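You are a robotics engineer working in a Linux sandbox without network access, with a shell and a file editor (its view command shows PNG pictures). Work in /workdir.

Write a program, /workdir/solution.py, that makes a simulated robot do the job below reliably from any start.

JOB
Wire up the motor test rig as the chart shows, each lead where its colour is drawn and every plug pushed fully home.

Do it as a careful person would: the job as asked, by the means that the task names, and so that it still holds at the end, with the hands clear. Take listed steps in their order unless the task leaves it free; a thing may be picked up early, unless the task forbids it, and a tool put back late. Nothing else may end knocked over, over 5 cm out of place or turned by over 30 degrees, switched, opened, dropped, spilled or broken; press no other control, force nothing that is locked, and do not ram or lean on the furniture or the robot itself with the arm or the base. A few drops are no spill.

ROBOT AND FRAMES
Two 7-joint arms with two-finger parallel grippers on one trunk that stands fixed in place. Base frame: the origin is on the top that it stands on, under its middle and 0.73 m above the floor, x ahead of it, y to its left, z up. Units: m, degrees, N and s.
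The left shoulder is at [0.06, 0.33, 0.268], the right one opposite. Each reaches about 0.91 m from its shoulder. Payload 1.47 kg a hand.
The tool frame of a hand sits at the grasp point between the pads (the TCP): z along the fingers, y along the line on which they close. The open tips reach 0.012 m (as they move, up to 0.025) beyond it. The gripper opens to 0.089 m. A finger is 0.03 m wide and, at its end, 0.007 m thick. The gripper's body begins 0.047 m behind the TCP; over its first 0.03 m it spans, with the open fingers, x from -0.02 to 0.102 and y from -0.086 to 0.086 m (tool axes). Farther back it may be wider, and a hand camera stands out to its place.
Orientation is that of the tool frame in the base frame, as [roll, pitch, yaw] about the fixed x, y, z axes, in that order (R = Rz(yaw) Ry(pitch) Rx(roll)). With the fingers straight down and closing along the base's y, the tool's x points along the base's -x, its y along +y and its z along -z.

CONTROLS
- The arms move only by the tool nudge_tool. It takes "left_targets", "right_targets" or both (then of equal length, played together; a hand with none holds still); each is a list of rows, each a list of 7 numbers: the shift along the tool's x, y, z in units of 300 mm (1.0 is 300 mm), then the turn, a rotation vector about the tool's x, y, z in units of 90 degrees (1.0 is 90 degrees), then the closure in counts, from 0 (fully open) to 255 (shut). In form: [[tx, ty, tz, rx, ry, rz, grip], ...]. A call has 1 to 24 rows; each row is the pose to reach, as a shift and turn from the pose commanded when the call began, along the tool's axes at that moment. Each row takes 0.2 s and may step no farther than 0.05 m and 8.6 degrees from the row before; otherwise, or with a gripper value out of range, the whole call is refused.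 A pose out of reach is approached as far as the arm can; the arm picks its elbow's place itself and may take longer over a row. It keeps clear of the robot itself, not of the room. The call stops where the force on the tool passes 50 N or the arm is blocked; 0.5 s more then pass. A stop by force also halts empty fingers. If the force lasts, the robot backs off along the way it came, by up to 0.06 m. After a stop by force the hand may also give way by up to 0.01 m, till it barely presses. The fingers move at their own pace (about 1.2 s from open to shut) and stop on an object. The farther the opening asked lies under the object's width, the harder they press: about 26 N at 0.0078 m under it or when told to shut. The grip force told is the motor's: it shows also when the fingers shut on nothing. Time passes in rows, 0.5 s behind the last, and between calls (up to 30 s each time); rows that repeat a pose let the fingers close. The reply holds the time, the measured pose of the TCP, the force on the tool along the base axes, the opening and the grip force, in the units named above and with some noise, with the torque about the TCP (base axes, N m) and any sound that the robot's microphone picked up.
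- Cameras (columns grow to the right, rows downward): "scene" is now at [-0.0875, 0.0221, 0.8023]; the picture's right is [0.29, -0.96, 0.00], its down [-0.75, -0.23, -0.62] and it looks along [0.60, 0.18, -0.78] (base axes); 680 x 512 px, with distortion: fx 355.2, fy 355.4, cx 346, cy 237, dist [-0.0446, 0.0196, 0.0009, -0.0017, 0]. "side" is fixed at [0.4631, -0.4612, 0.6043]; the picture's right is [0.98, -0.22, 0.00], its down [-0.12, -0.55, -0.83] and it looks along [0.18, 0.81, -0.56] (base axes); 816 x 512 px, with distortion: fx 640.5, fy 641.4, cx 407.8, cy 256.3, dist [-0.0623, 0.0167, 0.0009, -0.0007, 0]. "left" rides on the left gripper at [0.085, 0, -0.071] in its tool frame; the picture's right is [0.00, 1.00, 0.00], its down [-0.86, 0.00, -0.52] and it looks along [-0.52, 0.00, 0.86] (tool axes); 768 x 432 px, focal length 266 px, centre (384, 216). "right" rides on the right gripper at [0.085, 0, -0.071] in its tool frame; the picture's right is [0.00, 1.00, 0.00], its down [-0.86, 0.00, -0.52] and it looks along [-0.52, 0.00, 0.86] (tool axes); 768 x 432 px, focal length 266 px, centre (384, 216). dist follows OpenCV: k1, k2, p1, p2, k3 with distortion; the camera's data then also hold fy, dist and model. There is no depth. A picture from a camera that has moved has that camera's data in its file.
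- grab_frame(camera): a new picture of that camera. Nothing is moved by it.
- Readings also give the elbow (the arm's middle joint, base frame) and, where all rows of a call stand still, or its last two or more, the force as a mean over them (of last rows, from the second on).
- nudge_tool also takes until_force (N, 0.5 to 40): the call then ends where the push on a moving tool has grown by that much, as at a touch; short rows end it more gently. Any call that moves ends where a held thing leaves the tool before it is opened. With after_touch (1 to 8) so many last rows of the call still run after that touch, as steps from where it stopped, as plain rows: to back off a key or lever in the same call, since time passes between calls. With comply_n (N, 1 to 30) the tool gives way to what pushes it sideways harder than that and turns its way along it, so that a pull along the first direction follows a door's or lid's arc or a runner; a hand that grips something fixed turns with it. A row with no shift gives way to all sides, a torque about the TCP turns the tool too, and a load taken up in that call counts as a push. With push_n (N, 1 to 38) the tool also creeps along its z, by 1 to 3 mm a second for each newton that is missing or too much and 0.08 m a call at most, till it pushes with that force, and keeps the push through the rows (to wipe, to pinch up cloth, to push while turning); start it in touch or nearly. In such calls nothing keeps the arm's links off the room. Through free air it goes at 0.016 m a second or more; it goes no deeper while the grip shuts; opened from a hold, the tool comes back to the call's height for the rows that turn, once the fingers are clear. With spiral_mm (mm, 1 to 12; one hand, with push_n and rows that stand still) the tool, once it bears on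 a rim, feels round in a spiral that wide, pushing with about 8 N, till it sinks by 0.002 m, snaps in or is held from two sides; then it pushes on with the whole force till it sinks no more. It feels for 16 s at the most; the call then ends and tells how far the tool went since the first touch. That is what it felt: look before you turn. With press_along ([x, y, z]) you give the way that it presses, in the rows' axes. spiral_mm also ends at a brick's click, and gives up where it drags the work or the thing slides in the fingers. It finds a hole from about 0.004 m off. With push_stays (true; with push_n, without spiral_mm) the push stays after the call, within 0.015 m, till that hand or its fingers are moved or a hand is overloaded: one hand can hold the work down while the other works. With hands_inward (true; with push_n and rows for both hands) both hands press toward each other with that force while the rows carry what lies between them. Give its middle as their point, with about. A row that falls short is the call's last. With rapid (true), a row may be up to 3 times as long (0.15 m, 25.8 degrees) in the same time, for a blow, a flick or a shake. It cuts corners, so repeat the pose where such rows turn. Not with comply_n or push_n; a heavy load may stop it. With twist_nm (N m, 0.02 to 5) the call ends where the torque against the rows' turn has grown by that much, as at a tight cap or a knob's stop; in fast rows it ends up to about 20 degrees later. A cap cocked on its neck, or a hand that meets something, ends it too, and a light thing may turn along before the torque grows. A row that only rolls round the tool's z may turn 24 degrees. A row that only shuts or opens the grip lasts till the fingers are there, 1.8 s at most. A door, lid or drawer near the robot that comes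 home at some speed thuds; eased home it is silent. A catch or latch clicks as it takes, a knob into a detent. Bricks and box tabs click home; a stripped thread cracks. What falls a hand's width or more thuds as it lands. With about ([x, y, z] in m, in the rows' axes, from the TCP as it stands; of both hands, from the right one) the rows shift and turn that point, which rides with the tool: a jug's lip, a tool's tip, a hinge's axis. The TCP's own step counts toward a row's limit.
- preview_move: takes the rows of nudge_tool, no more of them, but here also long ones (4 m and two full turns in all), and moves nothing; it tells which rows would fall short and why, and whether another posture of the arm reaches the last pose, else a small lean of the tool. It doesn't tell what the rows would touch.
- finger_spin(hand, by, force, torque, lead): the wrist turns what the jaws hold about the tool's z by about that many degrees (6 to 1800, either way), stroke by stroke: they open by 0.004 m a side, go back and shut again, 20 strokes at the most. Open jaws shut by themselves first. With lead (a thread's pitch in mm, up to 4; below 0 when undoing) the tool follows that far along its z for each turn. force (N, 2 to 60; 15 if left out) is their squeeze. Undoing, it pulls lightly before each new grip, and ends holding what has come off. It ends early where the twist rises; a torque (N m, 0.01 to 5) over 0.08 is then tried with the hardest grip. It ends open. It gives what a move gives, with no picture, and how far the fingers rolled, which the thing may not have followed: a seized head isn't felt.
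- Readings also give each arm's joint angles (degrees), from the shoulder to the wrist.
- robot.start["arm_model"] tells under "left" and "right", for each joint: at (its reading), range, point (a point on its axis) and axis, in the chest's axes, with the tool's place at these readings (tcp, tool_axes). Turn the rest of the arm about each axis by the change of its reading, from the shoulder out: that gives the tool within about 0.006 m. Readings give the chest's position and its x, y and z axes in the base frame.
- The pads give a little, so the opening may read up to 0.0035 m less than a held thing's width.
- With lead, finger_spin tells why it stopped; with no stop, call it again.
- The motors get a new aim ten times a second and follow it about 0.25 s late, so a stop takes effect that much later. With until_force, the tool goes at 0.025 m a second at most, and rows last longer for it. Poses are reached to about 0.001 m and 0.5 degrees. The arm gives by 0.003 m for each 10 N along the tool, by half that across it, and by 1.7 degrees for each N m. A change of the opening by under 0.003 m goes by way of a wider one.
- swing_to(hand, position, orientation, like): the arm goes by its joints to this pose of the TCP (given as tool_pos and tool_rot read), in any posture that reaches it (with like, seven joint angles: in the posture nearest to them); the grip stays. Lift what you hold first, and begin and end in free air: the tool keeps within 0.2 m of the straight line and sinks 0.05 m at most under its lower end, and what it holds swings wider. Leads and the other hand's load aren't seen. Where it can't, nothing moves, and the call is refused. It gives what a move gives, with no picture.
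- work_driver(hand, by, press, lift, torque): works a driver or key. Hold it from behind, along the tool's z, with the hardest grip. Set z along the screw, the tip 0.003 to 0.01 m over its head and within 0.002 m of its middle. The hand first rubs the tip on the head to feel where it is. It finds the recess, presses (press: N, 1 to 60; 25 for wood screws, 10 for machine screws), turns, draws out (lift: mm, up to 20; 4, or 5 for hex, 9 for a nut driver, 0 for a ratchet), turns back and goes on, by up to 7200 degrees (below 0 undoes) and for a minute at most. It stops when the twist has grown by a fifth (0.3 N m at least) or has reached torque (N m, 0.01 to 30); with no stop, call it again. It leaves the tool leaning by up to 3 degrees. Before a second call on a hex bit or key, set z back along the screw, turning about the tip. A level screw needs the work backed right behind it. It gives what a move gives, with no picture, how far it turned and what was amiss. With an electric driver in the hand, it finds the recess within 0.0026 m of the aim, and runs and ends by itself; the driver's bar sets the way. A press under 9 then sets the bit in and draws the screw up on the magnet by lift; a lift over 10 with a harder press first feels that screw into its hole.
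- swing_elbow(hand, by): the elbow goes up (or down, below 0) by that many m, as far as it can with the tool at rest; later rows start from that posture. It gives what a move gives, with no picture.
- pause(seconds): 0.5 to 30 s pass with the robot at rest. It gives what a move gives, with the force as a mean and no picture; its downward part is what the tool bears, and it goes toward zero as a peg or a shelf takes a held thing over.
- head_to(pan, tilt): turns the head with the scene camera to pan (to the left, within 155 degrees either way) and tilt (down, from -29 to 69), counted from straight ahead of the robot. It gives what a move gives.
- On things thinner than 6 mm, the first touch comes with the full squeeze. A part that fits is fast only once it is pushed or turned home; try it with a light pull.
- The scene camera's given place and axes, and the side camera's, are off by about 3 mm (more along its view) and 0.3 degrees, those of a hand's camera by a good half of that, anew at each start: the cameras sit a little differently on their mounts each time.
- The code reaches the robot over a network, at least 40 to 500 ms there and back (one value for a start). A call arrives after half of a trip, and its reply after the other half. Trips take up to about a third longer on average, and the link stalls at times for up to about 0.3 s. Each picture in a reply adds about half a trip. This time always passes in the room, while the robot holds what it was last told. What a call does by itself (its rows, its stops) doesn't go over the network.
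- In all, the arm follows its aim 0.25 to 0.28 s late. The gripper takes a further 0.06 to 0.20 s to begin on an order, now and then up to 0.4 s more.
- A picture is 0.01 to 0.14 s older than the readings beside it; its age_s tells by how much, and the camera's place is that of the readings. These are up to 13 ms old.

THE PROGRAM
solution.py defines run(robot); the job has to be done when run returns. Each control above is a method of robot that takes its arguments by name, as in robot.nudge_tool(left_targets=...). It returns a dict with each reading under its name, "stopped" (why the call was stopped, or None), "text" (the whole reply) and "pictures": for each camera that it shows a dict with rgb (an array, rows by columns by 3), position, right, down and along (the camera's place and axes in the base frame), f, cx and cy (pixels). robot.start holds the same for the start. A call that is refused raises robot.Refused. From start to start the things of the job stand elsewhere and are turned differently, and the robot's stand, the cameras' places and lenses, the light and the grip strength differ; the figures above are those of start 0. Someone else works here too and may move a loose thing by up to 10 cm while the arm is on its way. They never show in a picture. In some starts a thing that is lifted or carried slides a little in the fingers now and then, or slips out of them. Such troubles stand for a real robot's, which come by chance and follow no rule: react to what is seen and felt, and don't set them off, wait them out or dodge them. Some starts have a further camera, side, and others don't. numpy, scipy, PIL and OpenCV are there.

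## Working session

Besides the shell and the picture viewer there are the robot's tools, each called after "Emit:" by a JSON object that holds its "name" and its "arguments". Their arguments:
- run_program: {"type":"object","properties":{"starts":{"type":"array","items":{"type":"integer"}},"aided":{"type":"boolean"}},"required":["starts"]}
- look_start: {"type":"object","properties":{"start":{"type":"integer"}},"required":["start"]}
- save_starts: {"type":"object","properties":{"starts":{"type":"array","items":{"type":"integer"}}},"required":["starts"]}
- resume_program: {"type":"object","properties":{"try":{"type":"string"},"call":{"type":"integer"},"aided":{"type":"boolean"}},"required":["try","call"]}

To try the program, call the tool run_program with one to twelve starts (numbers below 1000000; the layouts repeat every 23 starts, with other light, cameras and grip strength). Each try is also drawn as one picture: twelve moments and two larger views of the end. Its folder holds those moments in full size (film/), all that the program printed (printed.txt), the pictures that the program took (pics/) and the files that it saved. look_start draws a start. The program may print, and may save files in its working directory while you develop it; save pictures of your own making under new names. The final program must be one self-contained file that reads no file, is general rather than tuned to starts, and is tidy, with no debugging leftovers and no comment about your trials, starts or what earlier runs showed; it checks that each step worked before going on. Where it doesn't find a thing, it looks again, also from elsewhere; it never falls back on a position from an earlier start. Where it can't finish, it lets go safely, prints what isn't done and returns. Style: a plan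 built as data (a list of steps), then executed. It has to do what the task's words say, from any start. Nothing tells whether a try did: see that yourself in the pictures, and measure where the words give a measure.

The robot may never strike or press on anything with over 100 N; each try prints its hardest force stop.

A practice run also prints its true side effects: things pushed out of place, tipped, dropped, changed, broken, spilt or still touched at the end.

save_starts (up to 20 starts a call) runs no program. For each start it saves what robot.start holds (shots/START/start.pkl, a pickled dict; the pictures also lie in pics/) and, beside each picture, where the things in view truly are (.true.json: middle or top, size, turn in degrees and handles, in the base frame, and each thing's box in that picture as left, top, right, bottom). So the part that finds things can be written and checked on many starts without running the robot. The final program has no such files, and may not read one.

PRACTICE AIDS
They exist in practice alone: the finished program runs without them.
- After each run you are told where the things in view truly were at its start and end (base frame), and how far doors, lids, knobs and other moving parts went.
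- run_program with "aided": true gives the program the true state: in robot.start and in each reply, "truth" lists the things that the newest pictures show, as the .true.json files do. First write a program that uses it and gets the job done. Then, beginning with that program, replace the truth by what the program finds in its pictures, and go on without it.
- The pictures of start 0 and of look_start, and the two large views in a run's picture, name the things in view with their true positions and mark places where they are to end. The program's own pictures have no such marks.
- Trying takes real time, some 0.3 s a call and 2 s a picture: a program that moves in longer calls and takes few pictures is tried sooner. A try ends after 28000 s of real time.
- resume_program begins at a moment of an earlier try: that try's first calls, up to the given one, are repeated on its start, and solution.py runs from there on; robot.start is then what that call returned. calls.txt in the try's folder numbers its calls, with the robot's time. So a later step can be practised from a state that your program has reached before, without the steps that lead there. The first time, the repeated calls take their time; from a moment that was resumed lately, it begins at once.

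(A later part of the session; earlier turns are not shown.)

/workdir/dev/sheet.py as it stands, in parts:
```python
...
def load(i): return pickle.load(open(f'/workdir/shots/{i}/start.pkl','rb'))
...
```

View /workdir/view/sheet_side_0.jpg

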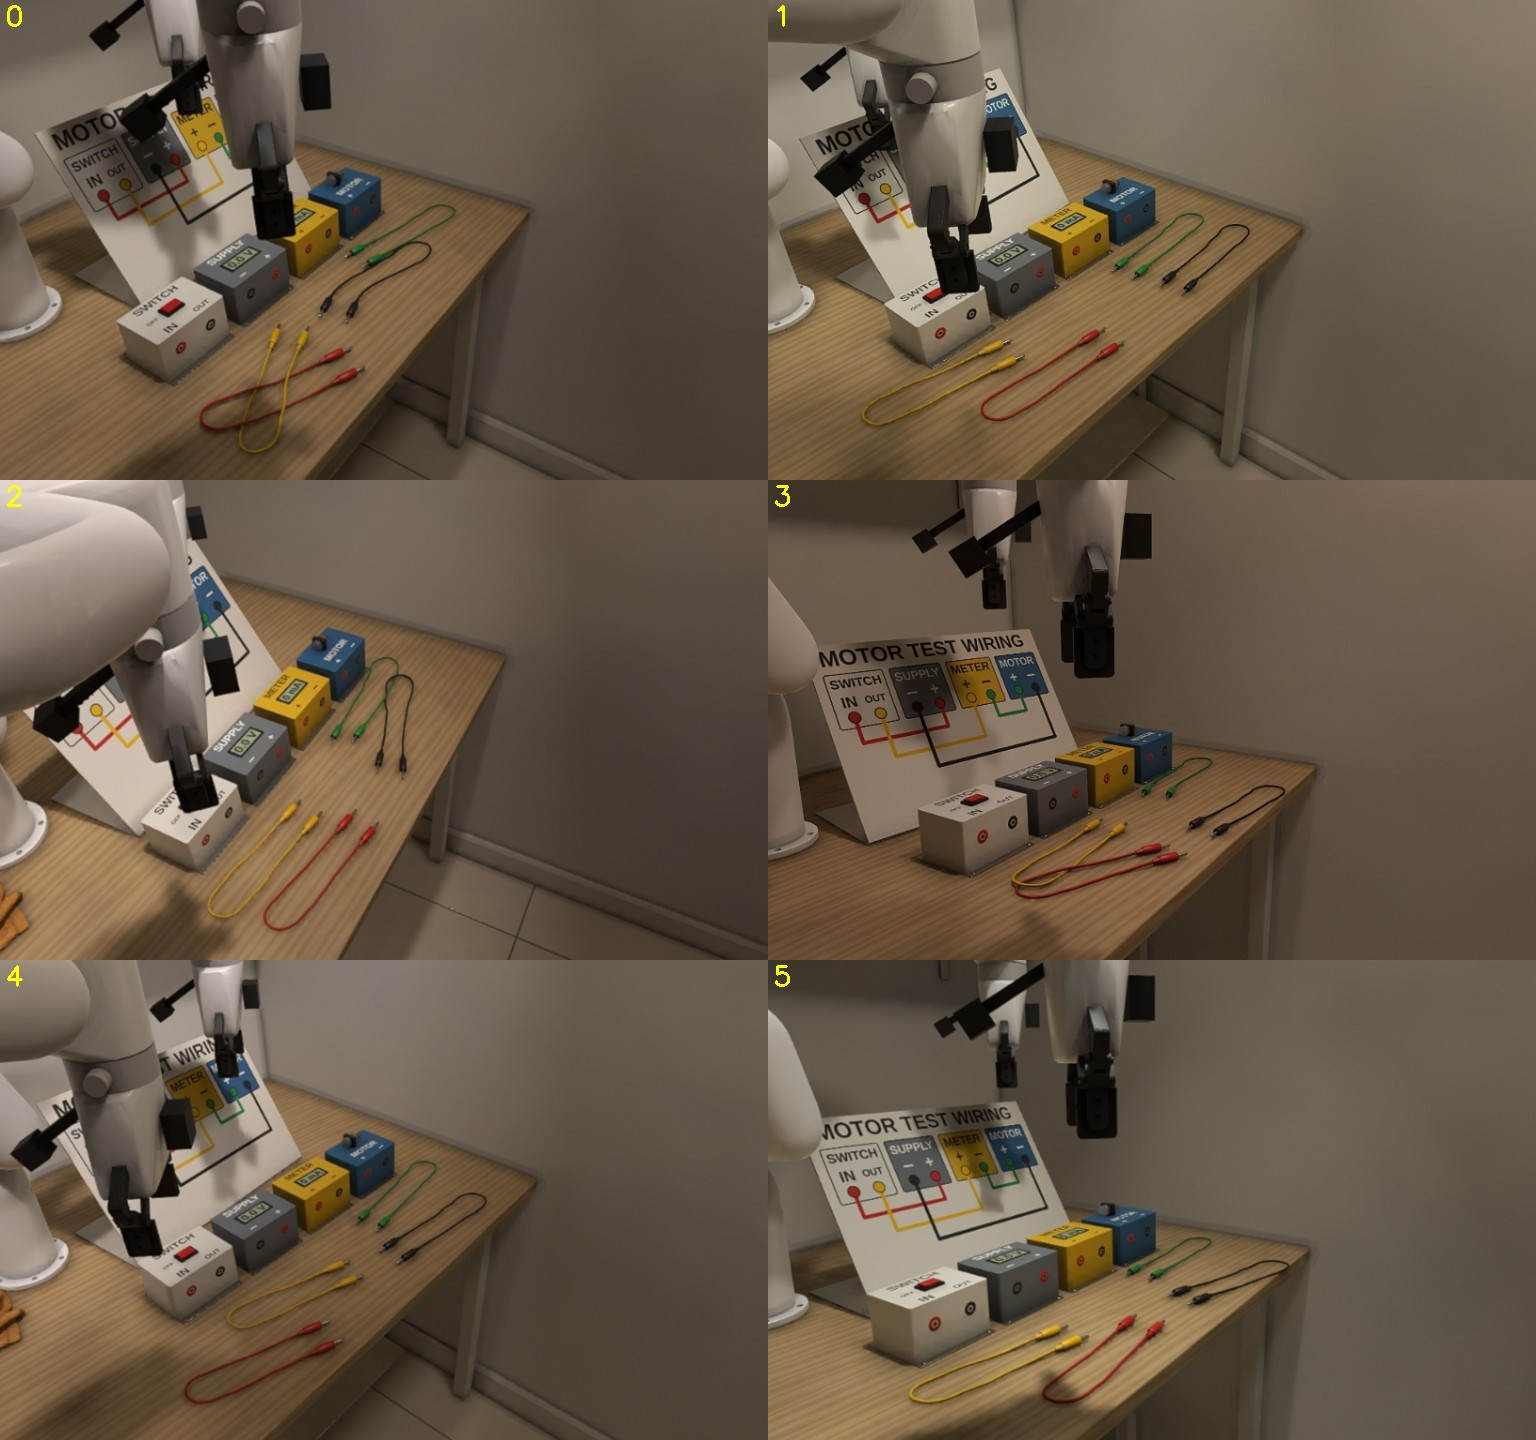

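View /workdir/view/sheet_side_1.jpg

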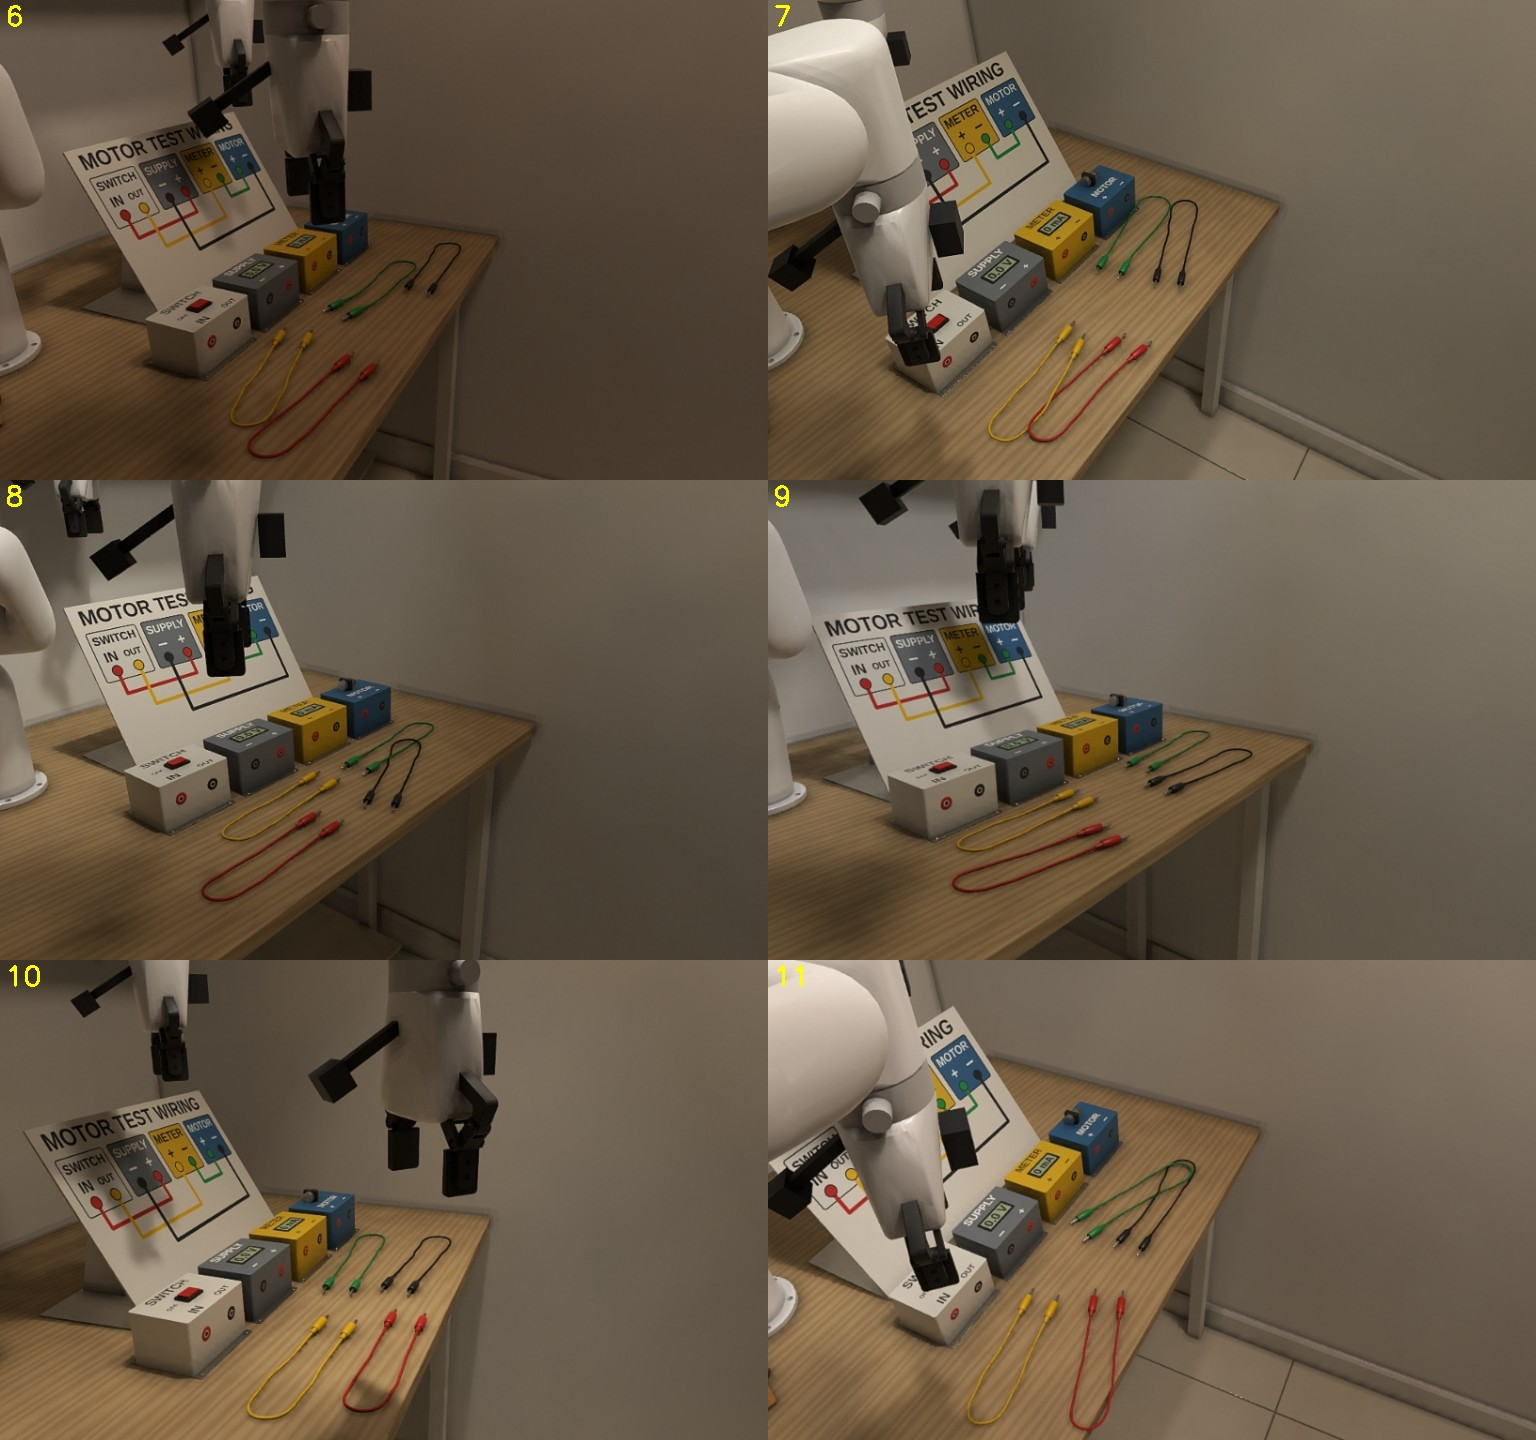

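View /workdir/view/sheet_side_2.jpg

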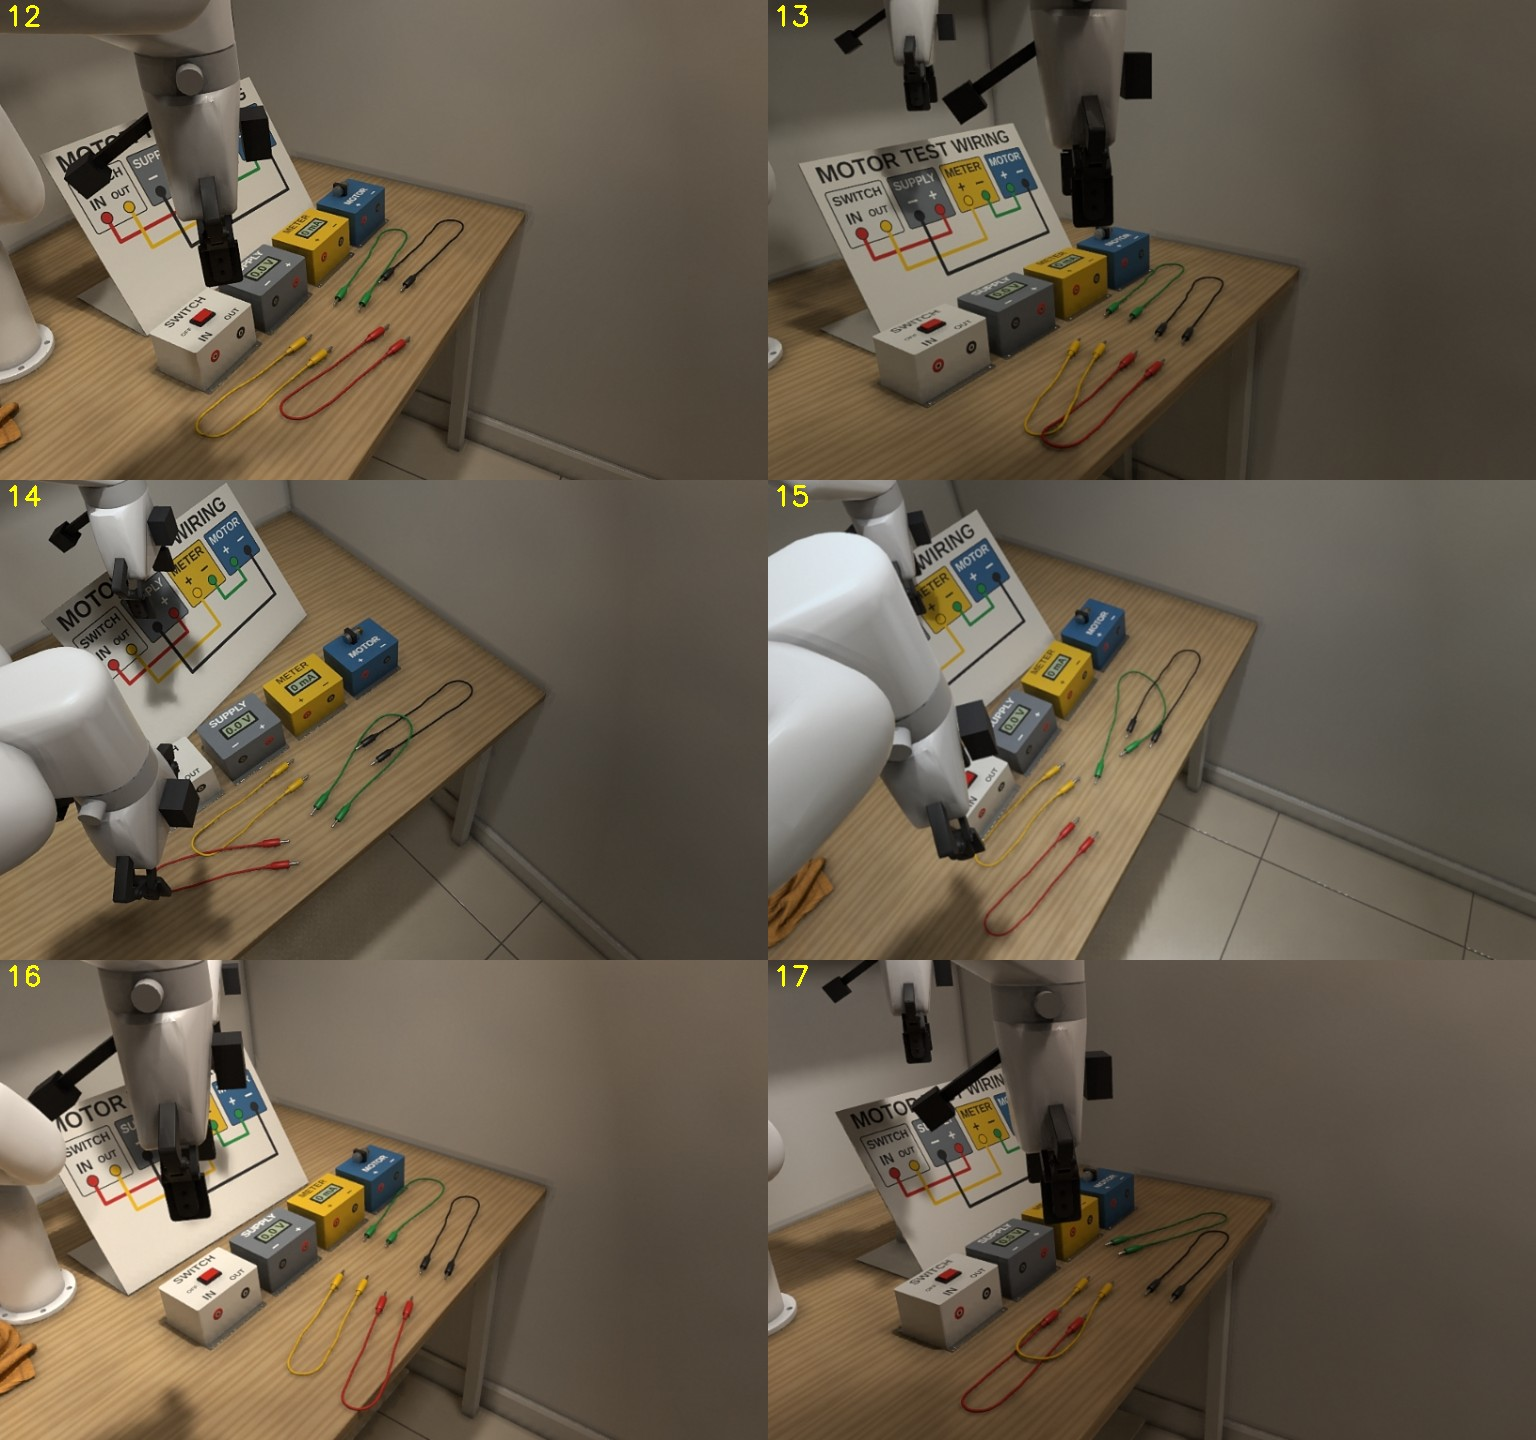

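View /workdir/view/sheet_side_3.jpg

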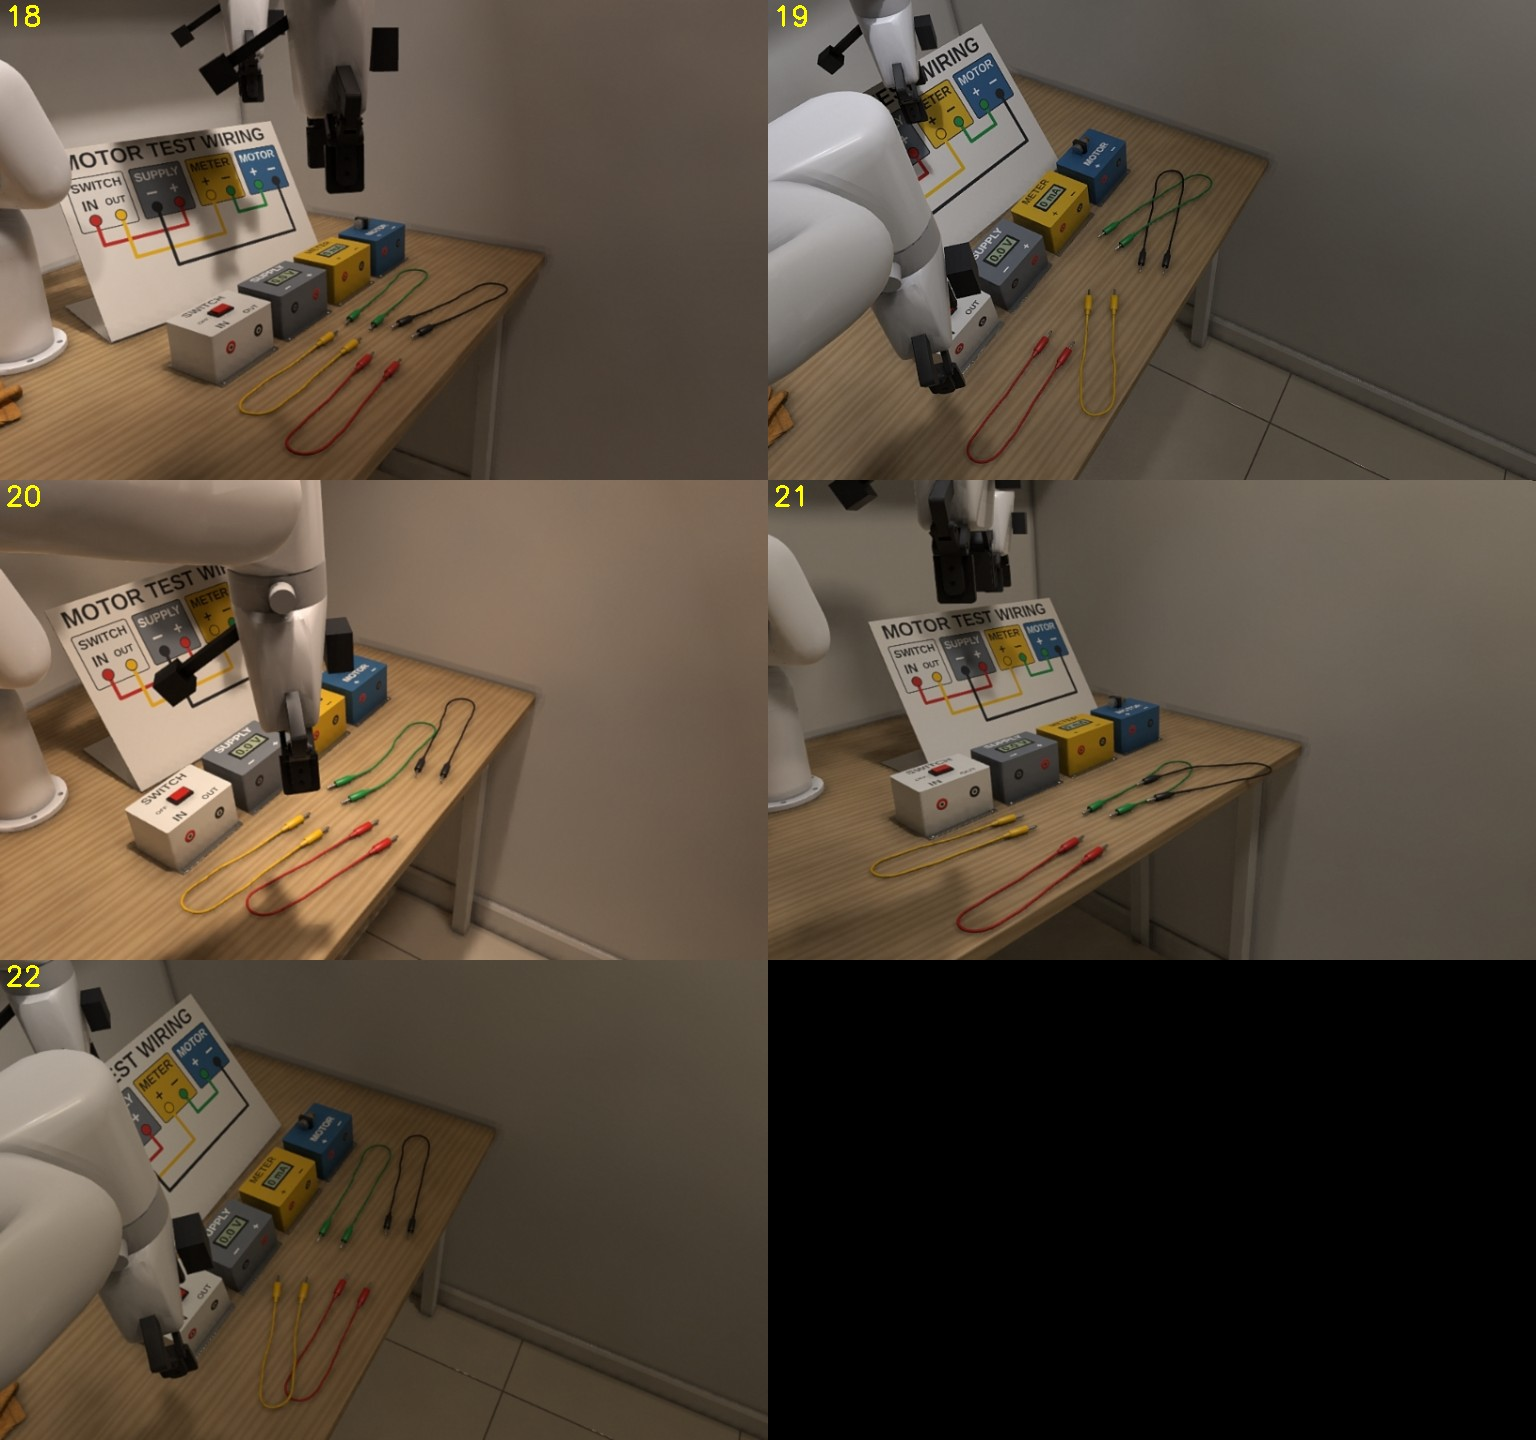

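```bash
cd /workdir; cat > dev/stats.py <<'E'
import json,glob,numpy as np
for i in range(23):
    th={}
    for f in glob.glob(f'shots/{i}/pics/*.true.json'):
        for t in json.load(open(f))['things']:
            th[(t['name'],tuple(t['centre']))]=t
    s=f'{i:2d} '
    for (n,c),t in sorted(th.items()):
        if 'plug' in n: s+=f"{n[0]}({c[0]:.2f},{c[1]:.2f};{np.hypot(c[0]-.06,c[1]-.33):.2f}) "
        elif 'chart' in n: s+=f"CH({c[0]:.2f},{c[1]:.2f},{t['yaw']:.0f}) "
        elif 'lead' not in n: s+=f"[{n} {c[0]:.2f},{c[1]:.2f}] "
    print(s)
E
python3 dev/stats.py
```

```text
 0 b(0.52,0.24;0.47) b(0.56,0.23;0.51) g(0.60,0.38;0.54) g(0.62,0.34;0.56) r(0.53,0.14;0.50) r(0.54,0.10;0.53) CH(0.34,0.50,46) y(0.44,0.20;0.41) y(0.48,0.18;0.45) 
 1 b(0.70,0.34;0.64) b(0.73,0.31;0.67) g(0.62,0.39;0.57) g(0.66,0.36;0.60) [orange t-shirt -0.01,0.18] r(0.57,0.21;0.52) r(0.59,0.17;0.56) CH(0.33,0.52,51) y(0.43,0.20;0.39) y(0.45,0.16;0.42) 
 2 b(0.65,0.29;0.59) b(0.68,0.27;0.62) g(0.60,0.38;0.54) g(0.63,0.36;0.58) r(0.56,0.19;0.52) r(0.59,0.16;0.55) CH(0.33,0.48,47) y(0.48,0.24;0.43) y(0.51,0.20;0.47) 
 3 b(0.66,0.25;0.60) b(0.68,0.22;0.63) g(0.62,0.41;0.57) g(0.66,0.39;0.60) r(0.58,0.18;0.54) r(0.59,0.15;0.56) CH(0.31,0.49,37) y(0.51,0.28;0.45) y(0.54,0.26;0.49) 
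 4 b(0.67,0.31;0.61) b(0.69,0.28;0.63) g(0.63,0.40;0.57) g(0.66,0.37;0.60) r(0.53,0.14;0.51) r(0.55,0.10;0.54) CH(0.31,0.52,51) y(0.57,0.27;0.52) y(0.59,0.23;0.54) 
 5 b(0.65,0.28;0.59) b(0.67,0.25;0.62) g(0.60,0.39;0.55) g(0.64,0.36;0.58) r(0.56,0.19;0.52) r(0.59,0.17;0.55) CH(0.32,0.48,44) y(0.46,0.18;0.42) y(0.48,0.15;0.46) 
 6 b(0.70,0.32;0.64) b(0.73,0.30;0.67) g(0.56,0.30;0.50) g(0.58,0.26;0.52) r(0.52,0.14;0.50) r(0.55,0.11;0.54) CH(0.38,0.54,47) y(0.45,0.24;0.41) y(0.49,0.21;0.45) 
 7 b(0.70,0.33;0.64) b(0.73,0.32;0.67) g(0.61,0.39;0.55) g(0.64,0.36;0.58) r(0.60,0.20;0.55) r(0.63,0.18;0.59) CH(0.39,0.55,45) y(0.53,0.24;0.48) y(0.54,0.21;0.50) 
 8 b(0.62,0.22;0.57) b(0.66,0.21;0.61) g(0.60,0.35;0.54) g(0.64,0.32;0.58) r(0.53,0.18;0.49) r(0.56,0.15;0.53) CH(0.35,0.55,47) y(0.53,0.30;0.47) y(0.56,0.28;0.51) 
 9 b(0.65,0.32;0.59) b(0.68,0.28;0.62) g(0.63,0.41;0.57) g(0.66,0.38;0.60) r(0.55,0.16;0.51) r(0.57,0.13;0.55) CH(0.33,0.52,50) y(0.51,0.28;0.46) y(0.54,0.25;0.49) 
10 b(0.64,0.29;0.58) b(0.67,0.26;0.62) g(0.56,0.33;0.50) g(0.59,0.30;0.53) r(0.60,0.19;0.56) r(0.63,0.16;0.59) CH(0.37,0.52,50) y(0.51,0.22;0.46) y(0.54,0.19;0.50) 
11 b(0.63,0.29;0.57) b(0.66,0.26;0.60) g(0.58,0.36;0.52) g(0.59,0.31;0.53) r(0.55,0.18;0.51) r(0.59,0.16;0.56) CH(0.35,0.49,45) y(0.46,0.21;0.41) y(0.49,0.19;0.45) 
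12 b(0.65,0.35;0.59) b(0.68,0.32;0.62) g(0.56,0.32;0.50) g(0.59,0.30;0.53) r(0.59,0.21;0.54) r(0.61,0.18;0.57) CH(0.36,0.51,40) y(0.47,0.23;0.43) y(0.50,0.19;0.46) 
13 b(0.66,0.29;0.60) b(0.70,0.27;0.64) g(0.60,0.38;0.55) g(0.64,0.35;0.58) r(0.60,0.22;0.55) r(0.63,0.19;0.59) CH(0.36,0.50,46) y(0.53,0.27;0.48) y(0.57,0.25;0.51) 
14 b(0.65,0.36;0.59) b(0.68,0.33;0.62) g(0.58,0.23;0.53) g(0.62,0.21;0.57) r(0.52,0.16;0.49) r(0.54,0.12;0.52) CH(0.33,0.53,61) y(0.51,0.30;0.45) y(0.54,0.27;0.49) 
15 b(0.64,0.30;0.58) b(0.68,0.27;0.62) g(0.56,0.23;0.51) g(0.62,0.26;0.57) r(0.48,0.14;0.46) r(0.51,0.11;0.50) CH(0.34,0.51,36) y(0.48,0.26;0.43) y(0.50,0.22;0.45) 
16 b(0.68,0.29;0.62) b(0.72,0.27;0.66) g(0.61,0.40;0.55) g(0.64,0.37;0.58) r(0.59,0.21;0.55) r(0.63,0.19;0.59) CH(0.30,0.51,43) y(0.54,0.28;0.48) y(0.57,0.26;0.52) 
17 b(0.64,0.23;0.59) b(0.67,0.20;0.62) g(0.63,0.40;0.57) g(0.64,0.36;0.58) r(0.48,0.20;0.44) r(0.51,0.17;0.48) CH(0.40,0.56,43) y(0.54,0.27;0.48) y(0.57,0.25;0.52) 
18 b(0.61,0.27;0.56) b(0.64,0.23;0.58) g(0.54,0.31;0.48) g(0.57,0.28;0.52) r(0.53,0.17;0.50) r(0.56,0.15;0.53) CH(0.32,0.51,32) y(0.49,0.25;0.44) y(0.52,0.22;0.47) 
19 b(0.67,0.31;0.61) b(0.71,0.29;0.65) g(0.63,0.39;0.57) g(0.65,0.35;0.59) r(0.47,0.19;0.44) r(0.51,0.16;0.48) CH(0.36,0.53,38) y(0.56,0.25;0.51) y(0.60,0.24;0.55) 
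20 b(0.67,0.28;0.61) b(0.70,0.26;0.65) g(0.54,0.27;0.48) g(0.55,0.23;0.50) r(0.55,0.16;0.52) r(0.57,0.12;0.55) CH(0.34,0.52,38) y(0.46,0.20;0.42) y(0.48,0.16;0.46) 
21 b(0.66,0.33;0.60) b(0.67,0.26;0.62) g(0.57,0.24;0.52) g(0.61,0.22;0.56) r(0.54,0.13;0.52) r(0.57,0.10;0.56) CH(0.39,0.55,48) y(0.44,0.21;0.40) y(0.47,0.17;0.44) 
22 b(0.70,0.32;0.64) b(0.74,0.30;0.68) g(0.59,0.35;0.53) g(0.62,0.32;0.57) r(0.59,0.23;0.54) r(0.62,0.20;0.57) CH(0.37,0.54,47) y(0.49,0.25;0.44) y(0.53,0.24;0.48) 
```

View /workdir/view/sheet_scene_0.jpg

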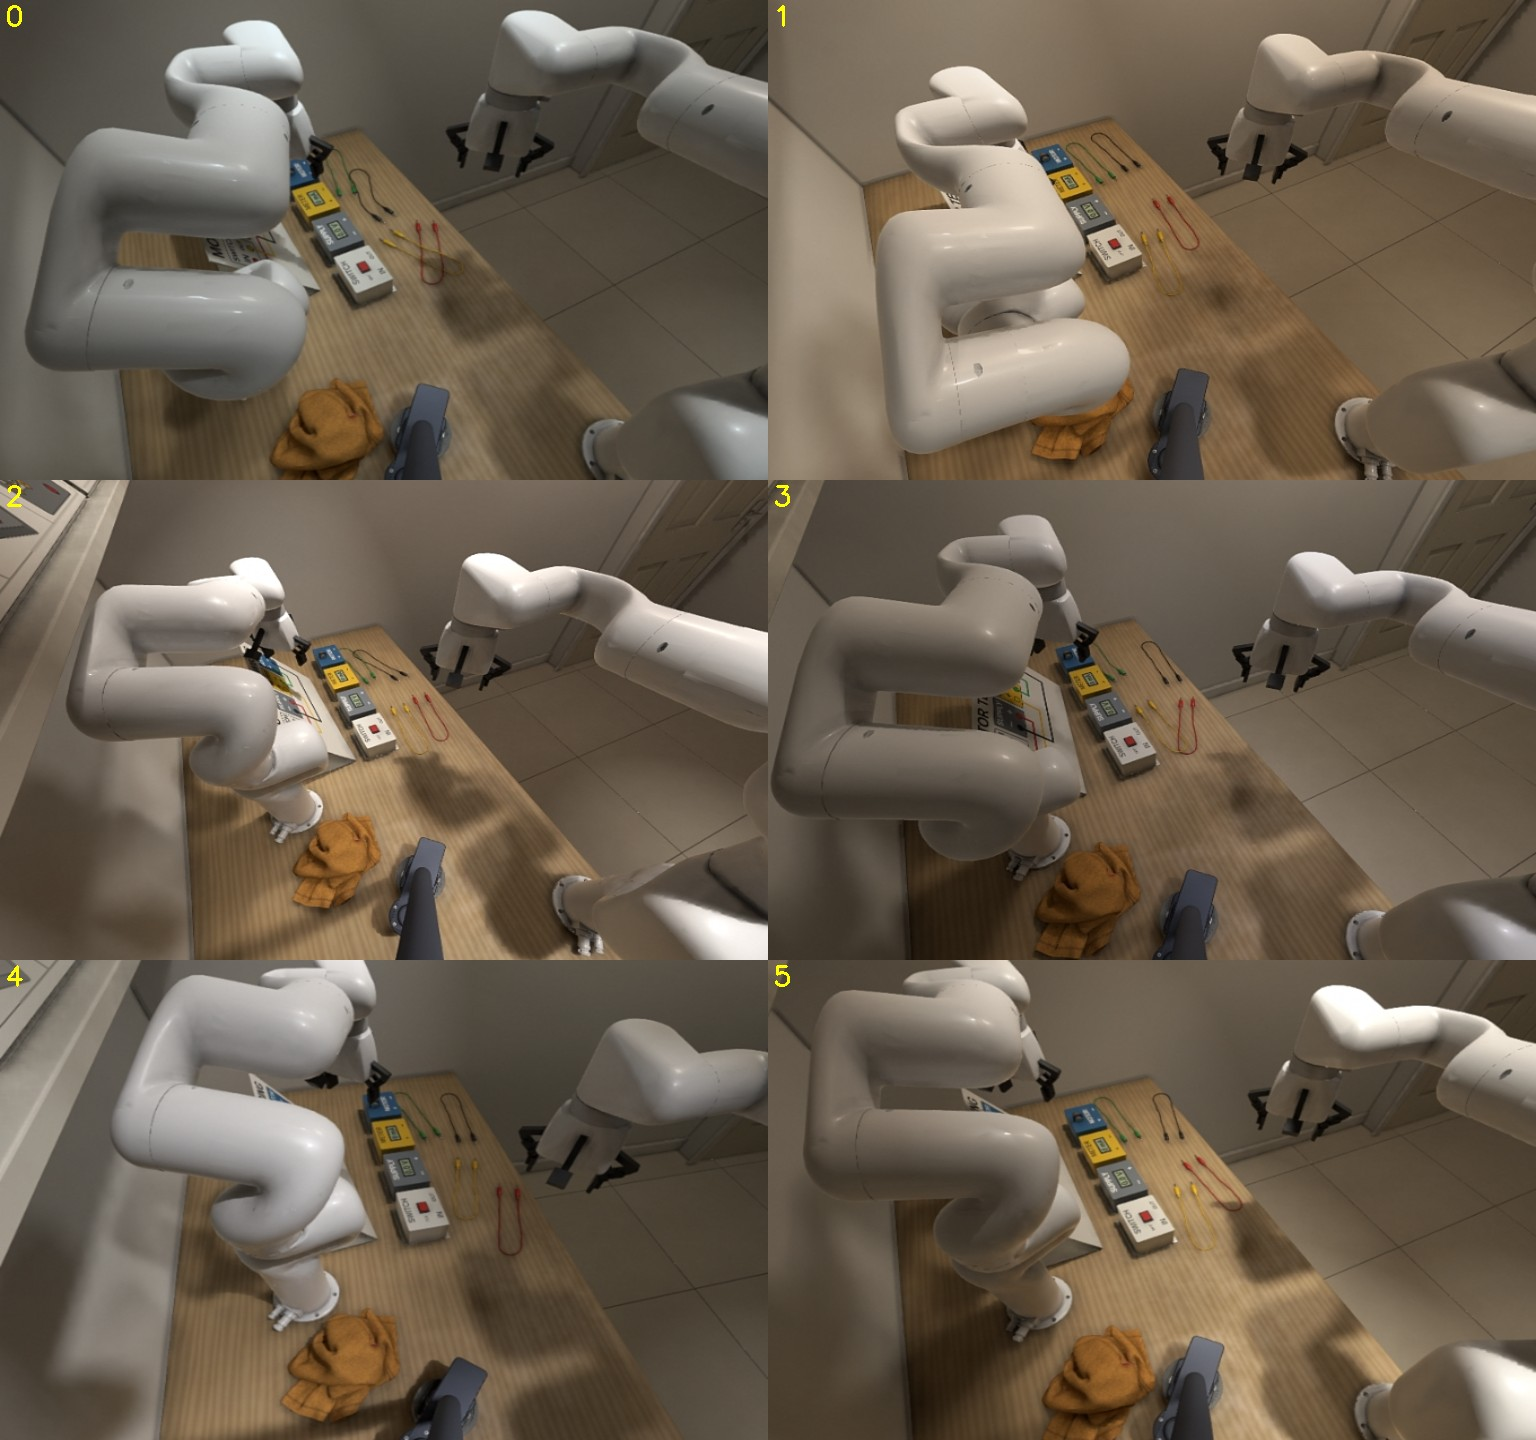

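```bash
cd /workdir; cat > dev/base.py <<'E'
import numpy as np, pickle
from scipy.spatial.transform import Rotation as Rot
def toolR(heading, lean=0.0):
    h=np.radians(heading); f=np.array([np.cos(h),np.sin(h),0]); z=np.array([0,0,-1.]); x=-f; y=np.cross(z,x)
    R=np.column_stack([x,y,z])
    return R@Rot.from_rotvec([0,-np.radians(lean),0]).as_matrix()
class Arm:
    def __init__(s,robot,hand):
        s.r=robot; s.h=hand; s.last=robot.start; s.grip=0
    @property
    def p(s): return np.array(s.last[s.h+'_tool_pos'])
    @property
    def R(s): return Rot.from_euler('xyz',s.last[s.h+'_tool_rot'],degrees=True).as_matrix()
    def rows(s,p,R,step=0.04,astep=7.5):
        d=s.R.T@(np.asarray(p)-s.p); w=Rot.from_matrix(s.R.T@R).as_rotvec(degrees=True)
        n=max(1,int(np.ceil(np.linalg.norm(d)/step)),int(np.ceil(np.linalg.norm(w)/astep)))
        return [list(d*k/n/0.3)+list(w*k/n/90)+[s.grip] for k in range(1,n+1)]
    def go(s,p,R=None,step=0.04,astep=7.5,**kw):
        if R is None: R=s.R
        while True:
            rows=s.rows(p,R,step,astep)
            s.last=s.r.nudge_tool(**{s.h+'_targets':rows[:24]},**kw)
            if len(rows)<=24 or s.last['stopped']: break
        print(s.h,'go',np.round(p,4),'->',s.p,s.last[s.h+'_tool_rot'],'J',s.last[s.h+'_joint angles'],'F',s.last[s.h+'_wrist_force'],'op',s.last[s.h+'_opening'],s.last['stopped'],list(s.last['pictures']),'t',s.last['time'])
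        return s.last
    def setgrip(s,g):
        s.grip=g
        s.last=s.r.nudge_tool(**{s.h+'_targets':[[0,0,0,0,0,0,g]]})
        print('grip',g,s.last[s.h+'_opening'],s.last[s.h+'_gripper_force'],s.p,s.last[s.h+'_wrist_force'],s.last['stopped'])
    def swing(s,p,R,like=None):
        kw={} if like is None else dict(like=like)
        s.last=s.r.swing_to(hand=s.h,position=list(map(float,p)),orientation=list(Rot.from_matrix(R).as_euler('xyz',degrees=True)),**kw)
        print(s.last['text'])
E
cat dev/base.py > solution.py; cat >> solution.py <<'E'
def run(robot):
    L=Arm(robot,'left'); Rr=Arm(robot,'right')
    r=Rr.go([0.40,-0.25,0.36]); print(r['text'])
    L.go(L.p+[0,0,0.40-L.p[2]])
    L.go([0.52,0.28,0.40])
    L.swing([0.55,0.25,0.30],toolR(135),like=[10,0,0,90,0,90,-35])
    shots=[]
    def shot(c='left'):
        r=robot.grab_frame(camera=c); print(list(r)); shots.append((r['pictures'][c],L.p,L.R))
    shot(); shot('scene'); shot('side')
    L.go([0.55,0.25,0.25],toolR(135,25)); shot()
    L.go([0.55,0.27,0.2],toolR(135,-15)); shot()
    for p in ([0.43,0.20,0.10],[0.52,0.29,0.10],[0.60,0.37,0.10],[0.68,0.45,0.10]):
        L.go(p,toolR(135)); shot()
    shot('side'); shot('scene')
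    for g in (100,150,200,220,255):
        L.setgrip(g)
    shot()
    pickle.dump(shots,open('shots.pkl','wb'))
E
```

```text
(no output)
```

Emit:
{"name": "run_program", "arguments": {"starts": [0]}}

```text
start 0: the program ran to its end; ended at 28 s after 27 calls; force stops 0; side effects: none; picture: runs/004_start0/film.png
truly, at the start (base frame, m): red test lead middle [0.423, 0.081, 0.005]; red test plug middle [0.536, 0.098, 0.006], turned 176.0 degrees; red test plug middle [0.525, 0.139, 0.006], turned -154.0 degrees; yellow test lead middle [0.427, 0.08, 0.004]; yellow test plug middle [0.483, 0.181, 0.006], turned 73.0 degrees; yellow test plug middle [0.444, 0.195, 0.006], turned -176.0 degrees; green test lead middle [0.719, 0.436, 0.002]; green test plug middle [0.619, 0.345, 0.006], turned 50.0 degrees; green test plug middle [0.596, 0.38, 0.006], turned 33.0 degrees; black test lead middle [0.638, 0.324, 0.002]; black test plug middle [0.561, 0.225, 0.006], turned 84.0 degrees; black test plug middle [0.524, 0.245, 0.006], turned 44.0 degrees; wiring chart middle [0.337, 0.504, 0.133], turned 46.0 degrees
truly, at the end (base frame, m): red test lead middle [0.423, 0.081, 0.005]; red test plug middle [0.536, 0.098, 0.006], turned 176.0 degrees; red test plug middle [0.525, 0.139, 0.006], turned -154.0 degrees; yellow test lead middle [0.427, 0.08, 0.004]; yellow test plug middle [0.483, 0.181, 0.006], turned 73.0 degrees; yellow test plug middle [0.444, 0.195, 0.006], turned -176.0 degrees; green test lead middle [0.719, 0.436, 0.002]; green test plug middle [0.619, 0.345, 0.006], turned 50.0 degrees; green test plug middle [0.596, 0.38, 0.006], turned 33.0 degrees; black test lead middle [0.638, 0.324, 0.002]; black test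 plug middle [0.561, 0.225, 0.006], turned 84.0 degrees; black test plug middle [0.524, 0.245, 0.006], turned 44.0 degrees; wiring chart middle [0.337, 0.504, 0.133], turned 46.0 degrees
.5503, 0.2501, 0.3003]
left_tool_rot: [179.8, 0.0, -44.9]
left_wrist_force: [0.6, 0.9, -0.3]
left_wrist_torque: [-0.01, -0.02, -0.01]
left_opening: 0.0887
left_gripper_force: 0.0
left_joint angles: [1.4, 3.5, 8.0, 100.9, -0.3, 75.7, -35.3]
left_elbow: [0.1307, 0.3196, 0.5569]
right_tool_pos: [0.398, -0.2504, 0.36]
right_tool_rot: [-180.0, 0.0, -180.0]
right_wrist_force: [0.6, 0.2, 0.4]
right_wrist_torque: [-0.02, -0.01, 0.0]
right_opening: 0.0887
right_gripper_force: 0.0
right_joint angles: [17.3, -25.0, -3.1, 119.4, -1.3, 85.6, -165.4]
right_elbow: [-0.012, -0.3527, 0.5543]
chest position: [-0.0, 0.0002, 0.2681]
chest axes: [[1.0, 0.0, 0.0], [0.0, 1.0, 0.0], [0.0, 0.0, 1.0]]
head pan, tilt: [17.0, 51.3]
['stopped', 'text', 'taken', 'pictures']
['stopped', 'text', 'taken', 'pictures']
['stopped', 'text', 'taken', 'pictures']
left go [0.55 0.25 0.25] -> [0.5511 0.2504 0.2495] [-179.7, 24.9, -44.8] J [8.4, 23.3, 9.1, 82.1, -15.1, 97.1, -26.3] F [0.0, 0.6, -0.1] op 0.0887 None [] t 12.4
['stopped', 'text', 'taken', 'pictures']
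left go [0.55 0.27 0.2 ] -> [0.5486 0.269  0.2005] [179.9, -14.8, -45.1] J [-3.1, -1.2, 6.8, 126.6, 14.3, 44.3, -50.7] F [0.9, 0.3, -0.5] op 0.0887 None [] t 14.4
['stopped', 'text', 'taken', 'pictures']
left go [0.43 0.2  0.1 ] -> [0.4292 0.2006 0.0993] [-179.8, 0.0, -45.0] J [3.7, -2.7, 15.8, 143.6, 0.9, 38.9, -26.3] F [-0.4, 0.8, 1.9] op 0.0887 None [] t 16.3
['stopped', 'text', 'taken', 'pictures']
left go [0.52 0.29 0.1 ] -> [0.5204 0.2915 0.0999] [179.9, 0.0, -45.0] J [-3.7, 9.4, 8.5, 128.6, -2.0, 42.2, -38.8] F [-0.2, -0.9, -0.3] op 0.0887 None [] t 17.9
['stopped', 'text', 'taken', 'pictures']
left go [0.6  0.37 0.1 ] -> [0.6001 0.3691 0.0996] [179.9, 0.0, -45.1] J [-8.8, 22.4, 5.1, 109.8, -2.5, 47.9, -47.5] F [0.4, 0.7, 0.4] op 0.0887 None [] t 19.3
['stopped', 'text', 'taken', 'pictures']
left go [0.68 0.45 0.1 ] -> [0.6782 0.4501 0.1015] [179.9, -0.1, -45.1] J [-13.6, 38.4, 3.4, 83.9, -2.4, 57.9, -54.8] F [0.7, -1.1, -0.2] op 0.0887 None [] t 20.7
['stopped', 'text', 'taken', 'pictures']
['stopped', 'text', 'taken', 'pictures']
['stopped', 'text', 'taken', 'pictures']
grip 100 0.0541 0.2 [0.678  0.4503 0.101 ] [-0.1, 0.9, 0.3] None
grip 150 0.037 0.1 [0.6779 0.4503 0.1017] [-0.1, 0.9, 0.0] None
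grip 200 0.0186 0.0 [0.6778 0.4502 0.1016] [0.3, -0.3, 0.1] None
grip 220 0.0122 0.1 [0.6778 0.4502 0.1016] [-0.1, -0.2, 0.0] None
grip 255 0.0 21.0 [0.6778 0.4502 0.1015] [0.4, -0.5, 0.0] None
['stopped', 'text', 'taken', 'pictures']
```

```bash
cd /workdir; ls runs/004_start0 runs/004_start0/pics runs/004_start0/film; head -c 1500 runs/004_start0/printed.txt; cat runs/004_start0/calls.txt | cut -c1-200 | head; python3 -c "
import cv2,glob,numpy as np
fs=sorted(glob.glob('runs/004_start0/pics/*left.png'))[1:]
print(fs)
ims=[cv2.imread(f) for f in fs]
while len(ims)%2: ims.append(ims[0]*0)
cv2.imwrite('view/a.jpg',np.vstack([np.hstack(ims[i:i+2]) for i in range(0,len(ims),2)]),[1,92])
"
```

```text
runs/004_start0:
calls.txt
film
film.png
pics
printed.txt
shots.pkl
solution.py

runs/004_start0/film:
00_0s.png
01_6s.png
02_6s.png
03_11s.png
04_11s.png
05_11s.png
06_16s.png
07_16s.png
08_21s.png
09_26s.png
10_26s.png
11_28s.png

runs/004_start0/pics:
000_left.json
000_left.png
000_right.json
000_right.png
000_scene.json
000_scene.png
000_side.json
000_side.png
006_left.json
006_left.png
008_scene.json
008_scene.png
009_side.json
009_side.png
011_left.json
011_left.png
013_left.json
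013_left.png
016_left.json
016_left.png
018_left.json
018_left.png
020_left.json
020_left.png
022_left.json
022_left.png
023_side.json
023_side.png
024_scene.json
024_scene.png
031_left.json
031_left.png
right go [ 0.4  -0.25  0.36] -> [ 0.3981 -0.2504  0.3602] [-180.0, 0.0, -180.0] J [17.3, -25.0, -3.1, 119.3, -1.3, 85.6, -165.4] F [-0.6, 0.2, 0.0] op 0.0887 None [] t 2.8
time: 2.8
left_tool_pos: [0.3747, 0.3491, 0.3213]
left_tool_rot: [-180.0, 0.1, -180.0]
left_wrist_force: [0.1, 0.1, 0.1]
left_wrist_torque: [-0.01, -0.01, 0.0]
left_opening: 0.0887
left_gripper_force: 0.1
left_joint angles: [-52.1, -41.3, 33.9, 129.8, 21.7, 86.5, 153.4]
left_elbow: [-0.0158, 0.1822, 0.5172]
right_tool_pos: [0.3981, -0.2504, 0.3602]
right_tool_rot: [-180.0, 0.0, -180.0]
right_wrist_force: [-0.6, 0.2, 0.0]
right_wrist_torque: [-0.02, 0.03, 0.0]
right_opening: 0.0887
right_gripper_force: 0.0
right_joint angles: [17.3, -25.0, -3.1, 119.3, -1.3, 85.6, -165.4]
right_elbow: [-0.012, -0.3527, 0.5543]
right joints allow a turn about the tool's z of: [360.0, -10.0]
chest position: [-0.0, 0.0002, 0.2681]
chest axes: [[1.0, 0.0, 0.0], [0.0, 1.0, 0.0], [0.0, 0.0, 1.0]]
head pan, tilt: [17.0, 51.3]
left go [0.3747 0.349  0.4   ] -> [0.3751 0.3497 0.3979] [180.0, 0.2, -180.0] J [-53.3, -37.6, 31.2, 115.6, 18.6, 97.2, 154.8] F [-0.6, 0.0, 0.1] op 0.0887 None [] t 3.9
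left go [0.52 0.28 0.4 ] -> [0.5202 0.283  0.4021] [-179.9, -0.1, -179.9] J [-85.2, -13.2, 80.3, 89.1, 13.0, 93.2, 175.6] F [0.0, 0.7, -0.4] op 0.0887 None [] t 5.5
time: 10.4
left_tool_pos: [0.5503, 0.2501, 0.3003]
left_tool_rot: [179.8, 0.0, -44.9]
left_wrist_force: [0.6, 0.9, -0.3]
left_wrist_torque: [-0.01, -0.02, -0.01]
left_opening: 0.081 2.8 s nudge_tool
2 3.9 s nudge_tool
3 5.5 s nudge_tool
4 10.4 s swing_to
5 10.6 s grab_frame
6 10.7 s grab_frame
7 10.9 s grab_frame
8 12.4 s nudge_tool
9 12.5 s grab_frame
10 14.4 s nudge_tool
['runs/004_start0/pics/006_left.png', 'runs/004_start0/pics/011_left.png', 'runs/004_start0/pics/013_left.png', 'runs/004_start0/pics/016_left.png', 'runs/004_start0/pics/018_left.png', 'runs/004_start0/pics/020_left.png', 'runs/004_start0/pics/022_left.png', 'runs/004_start0/pics/031_left.png']
```

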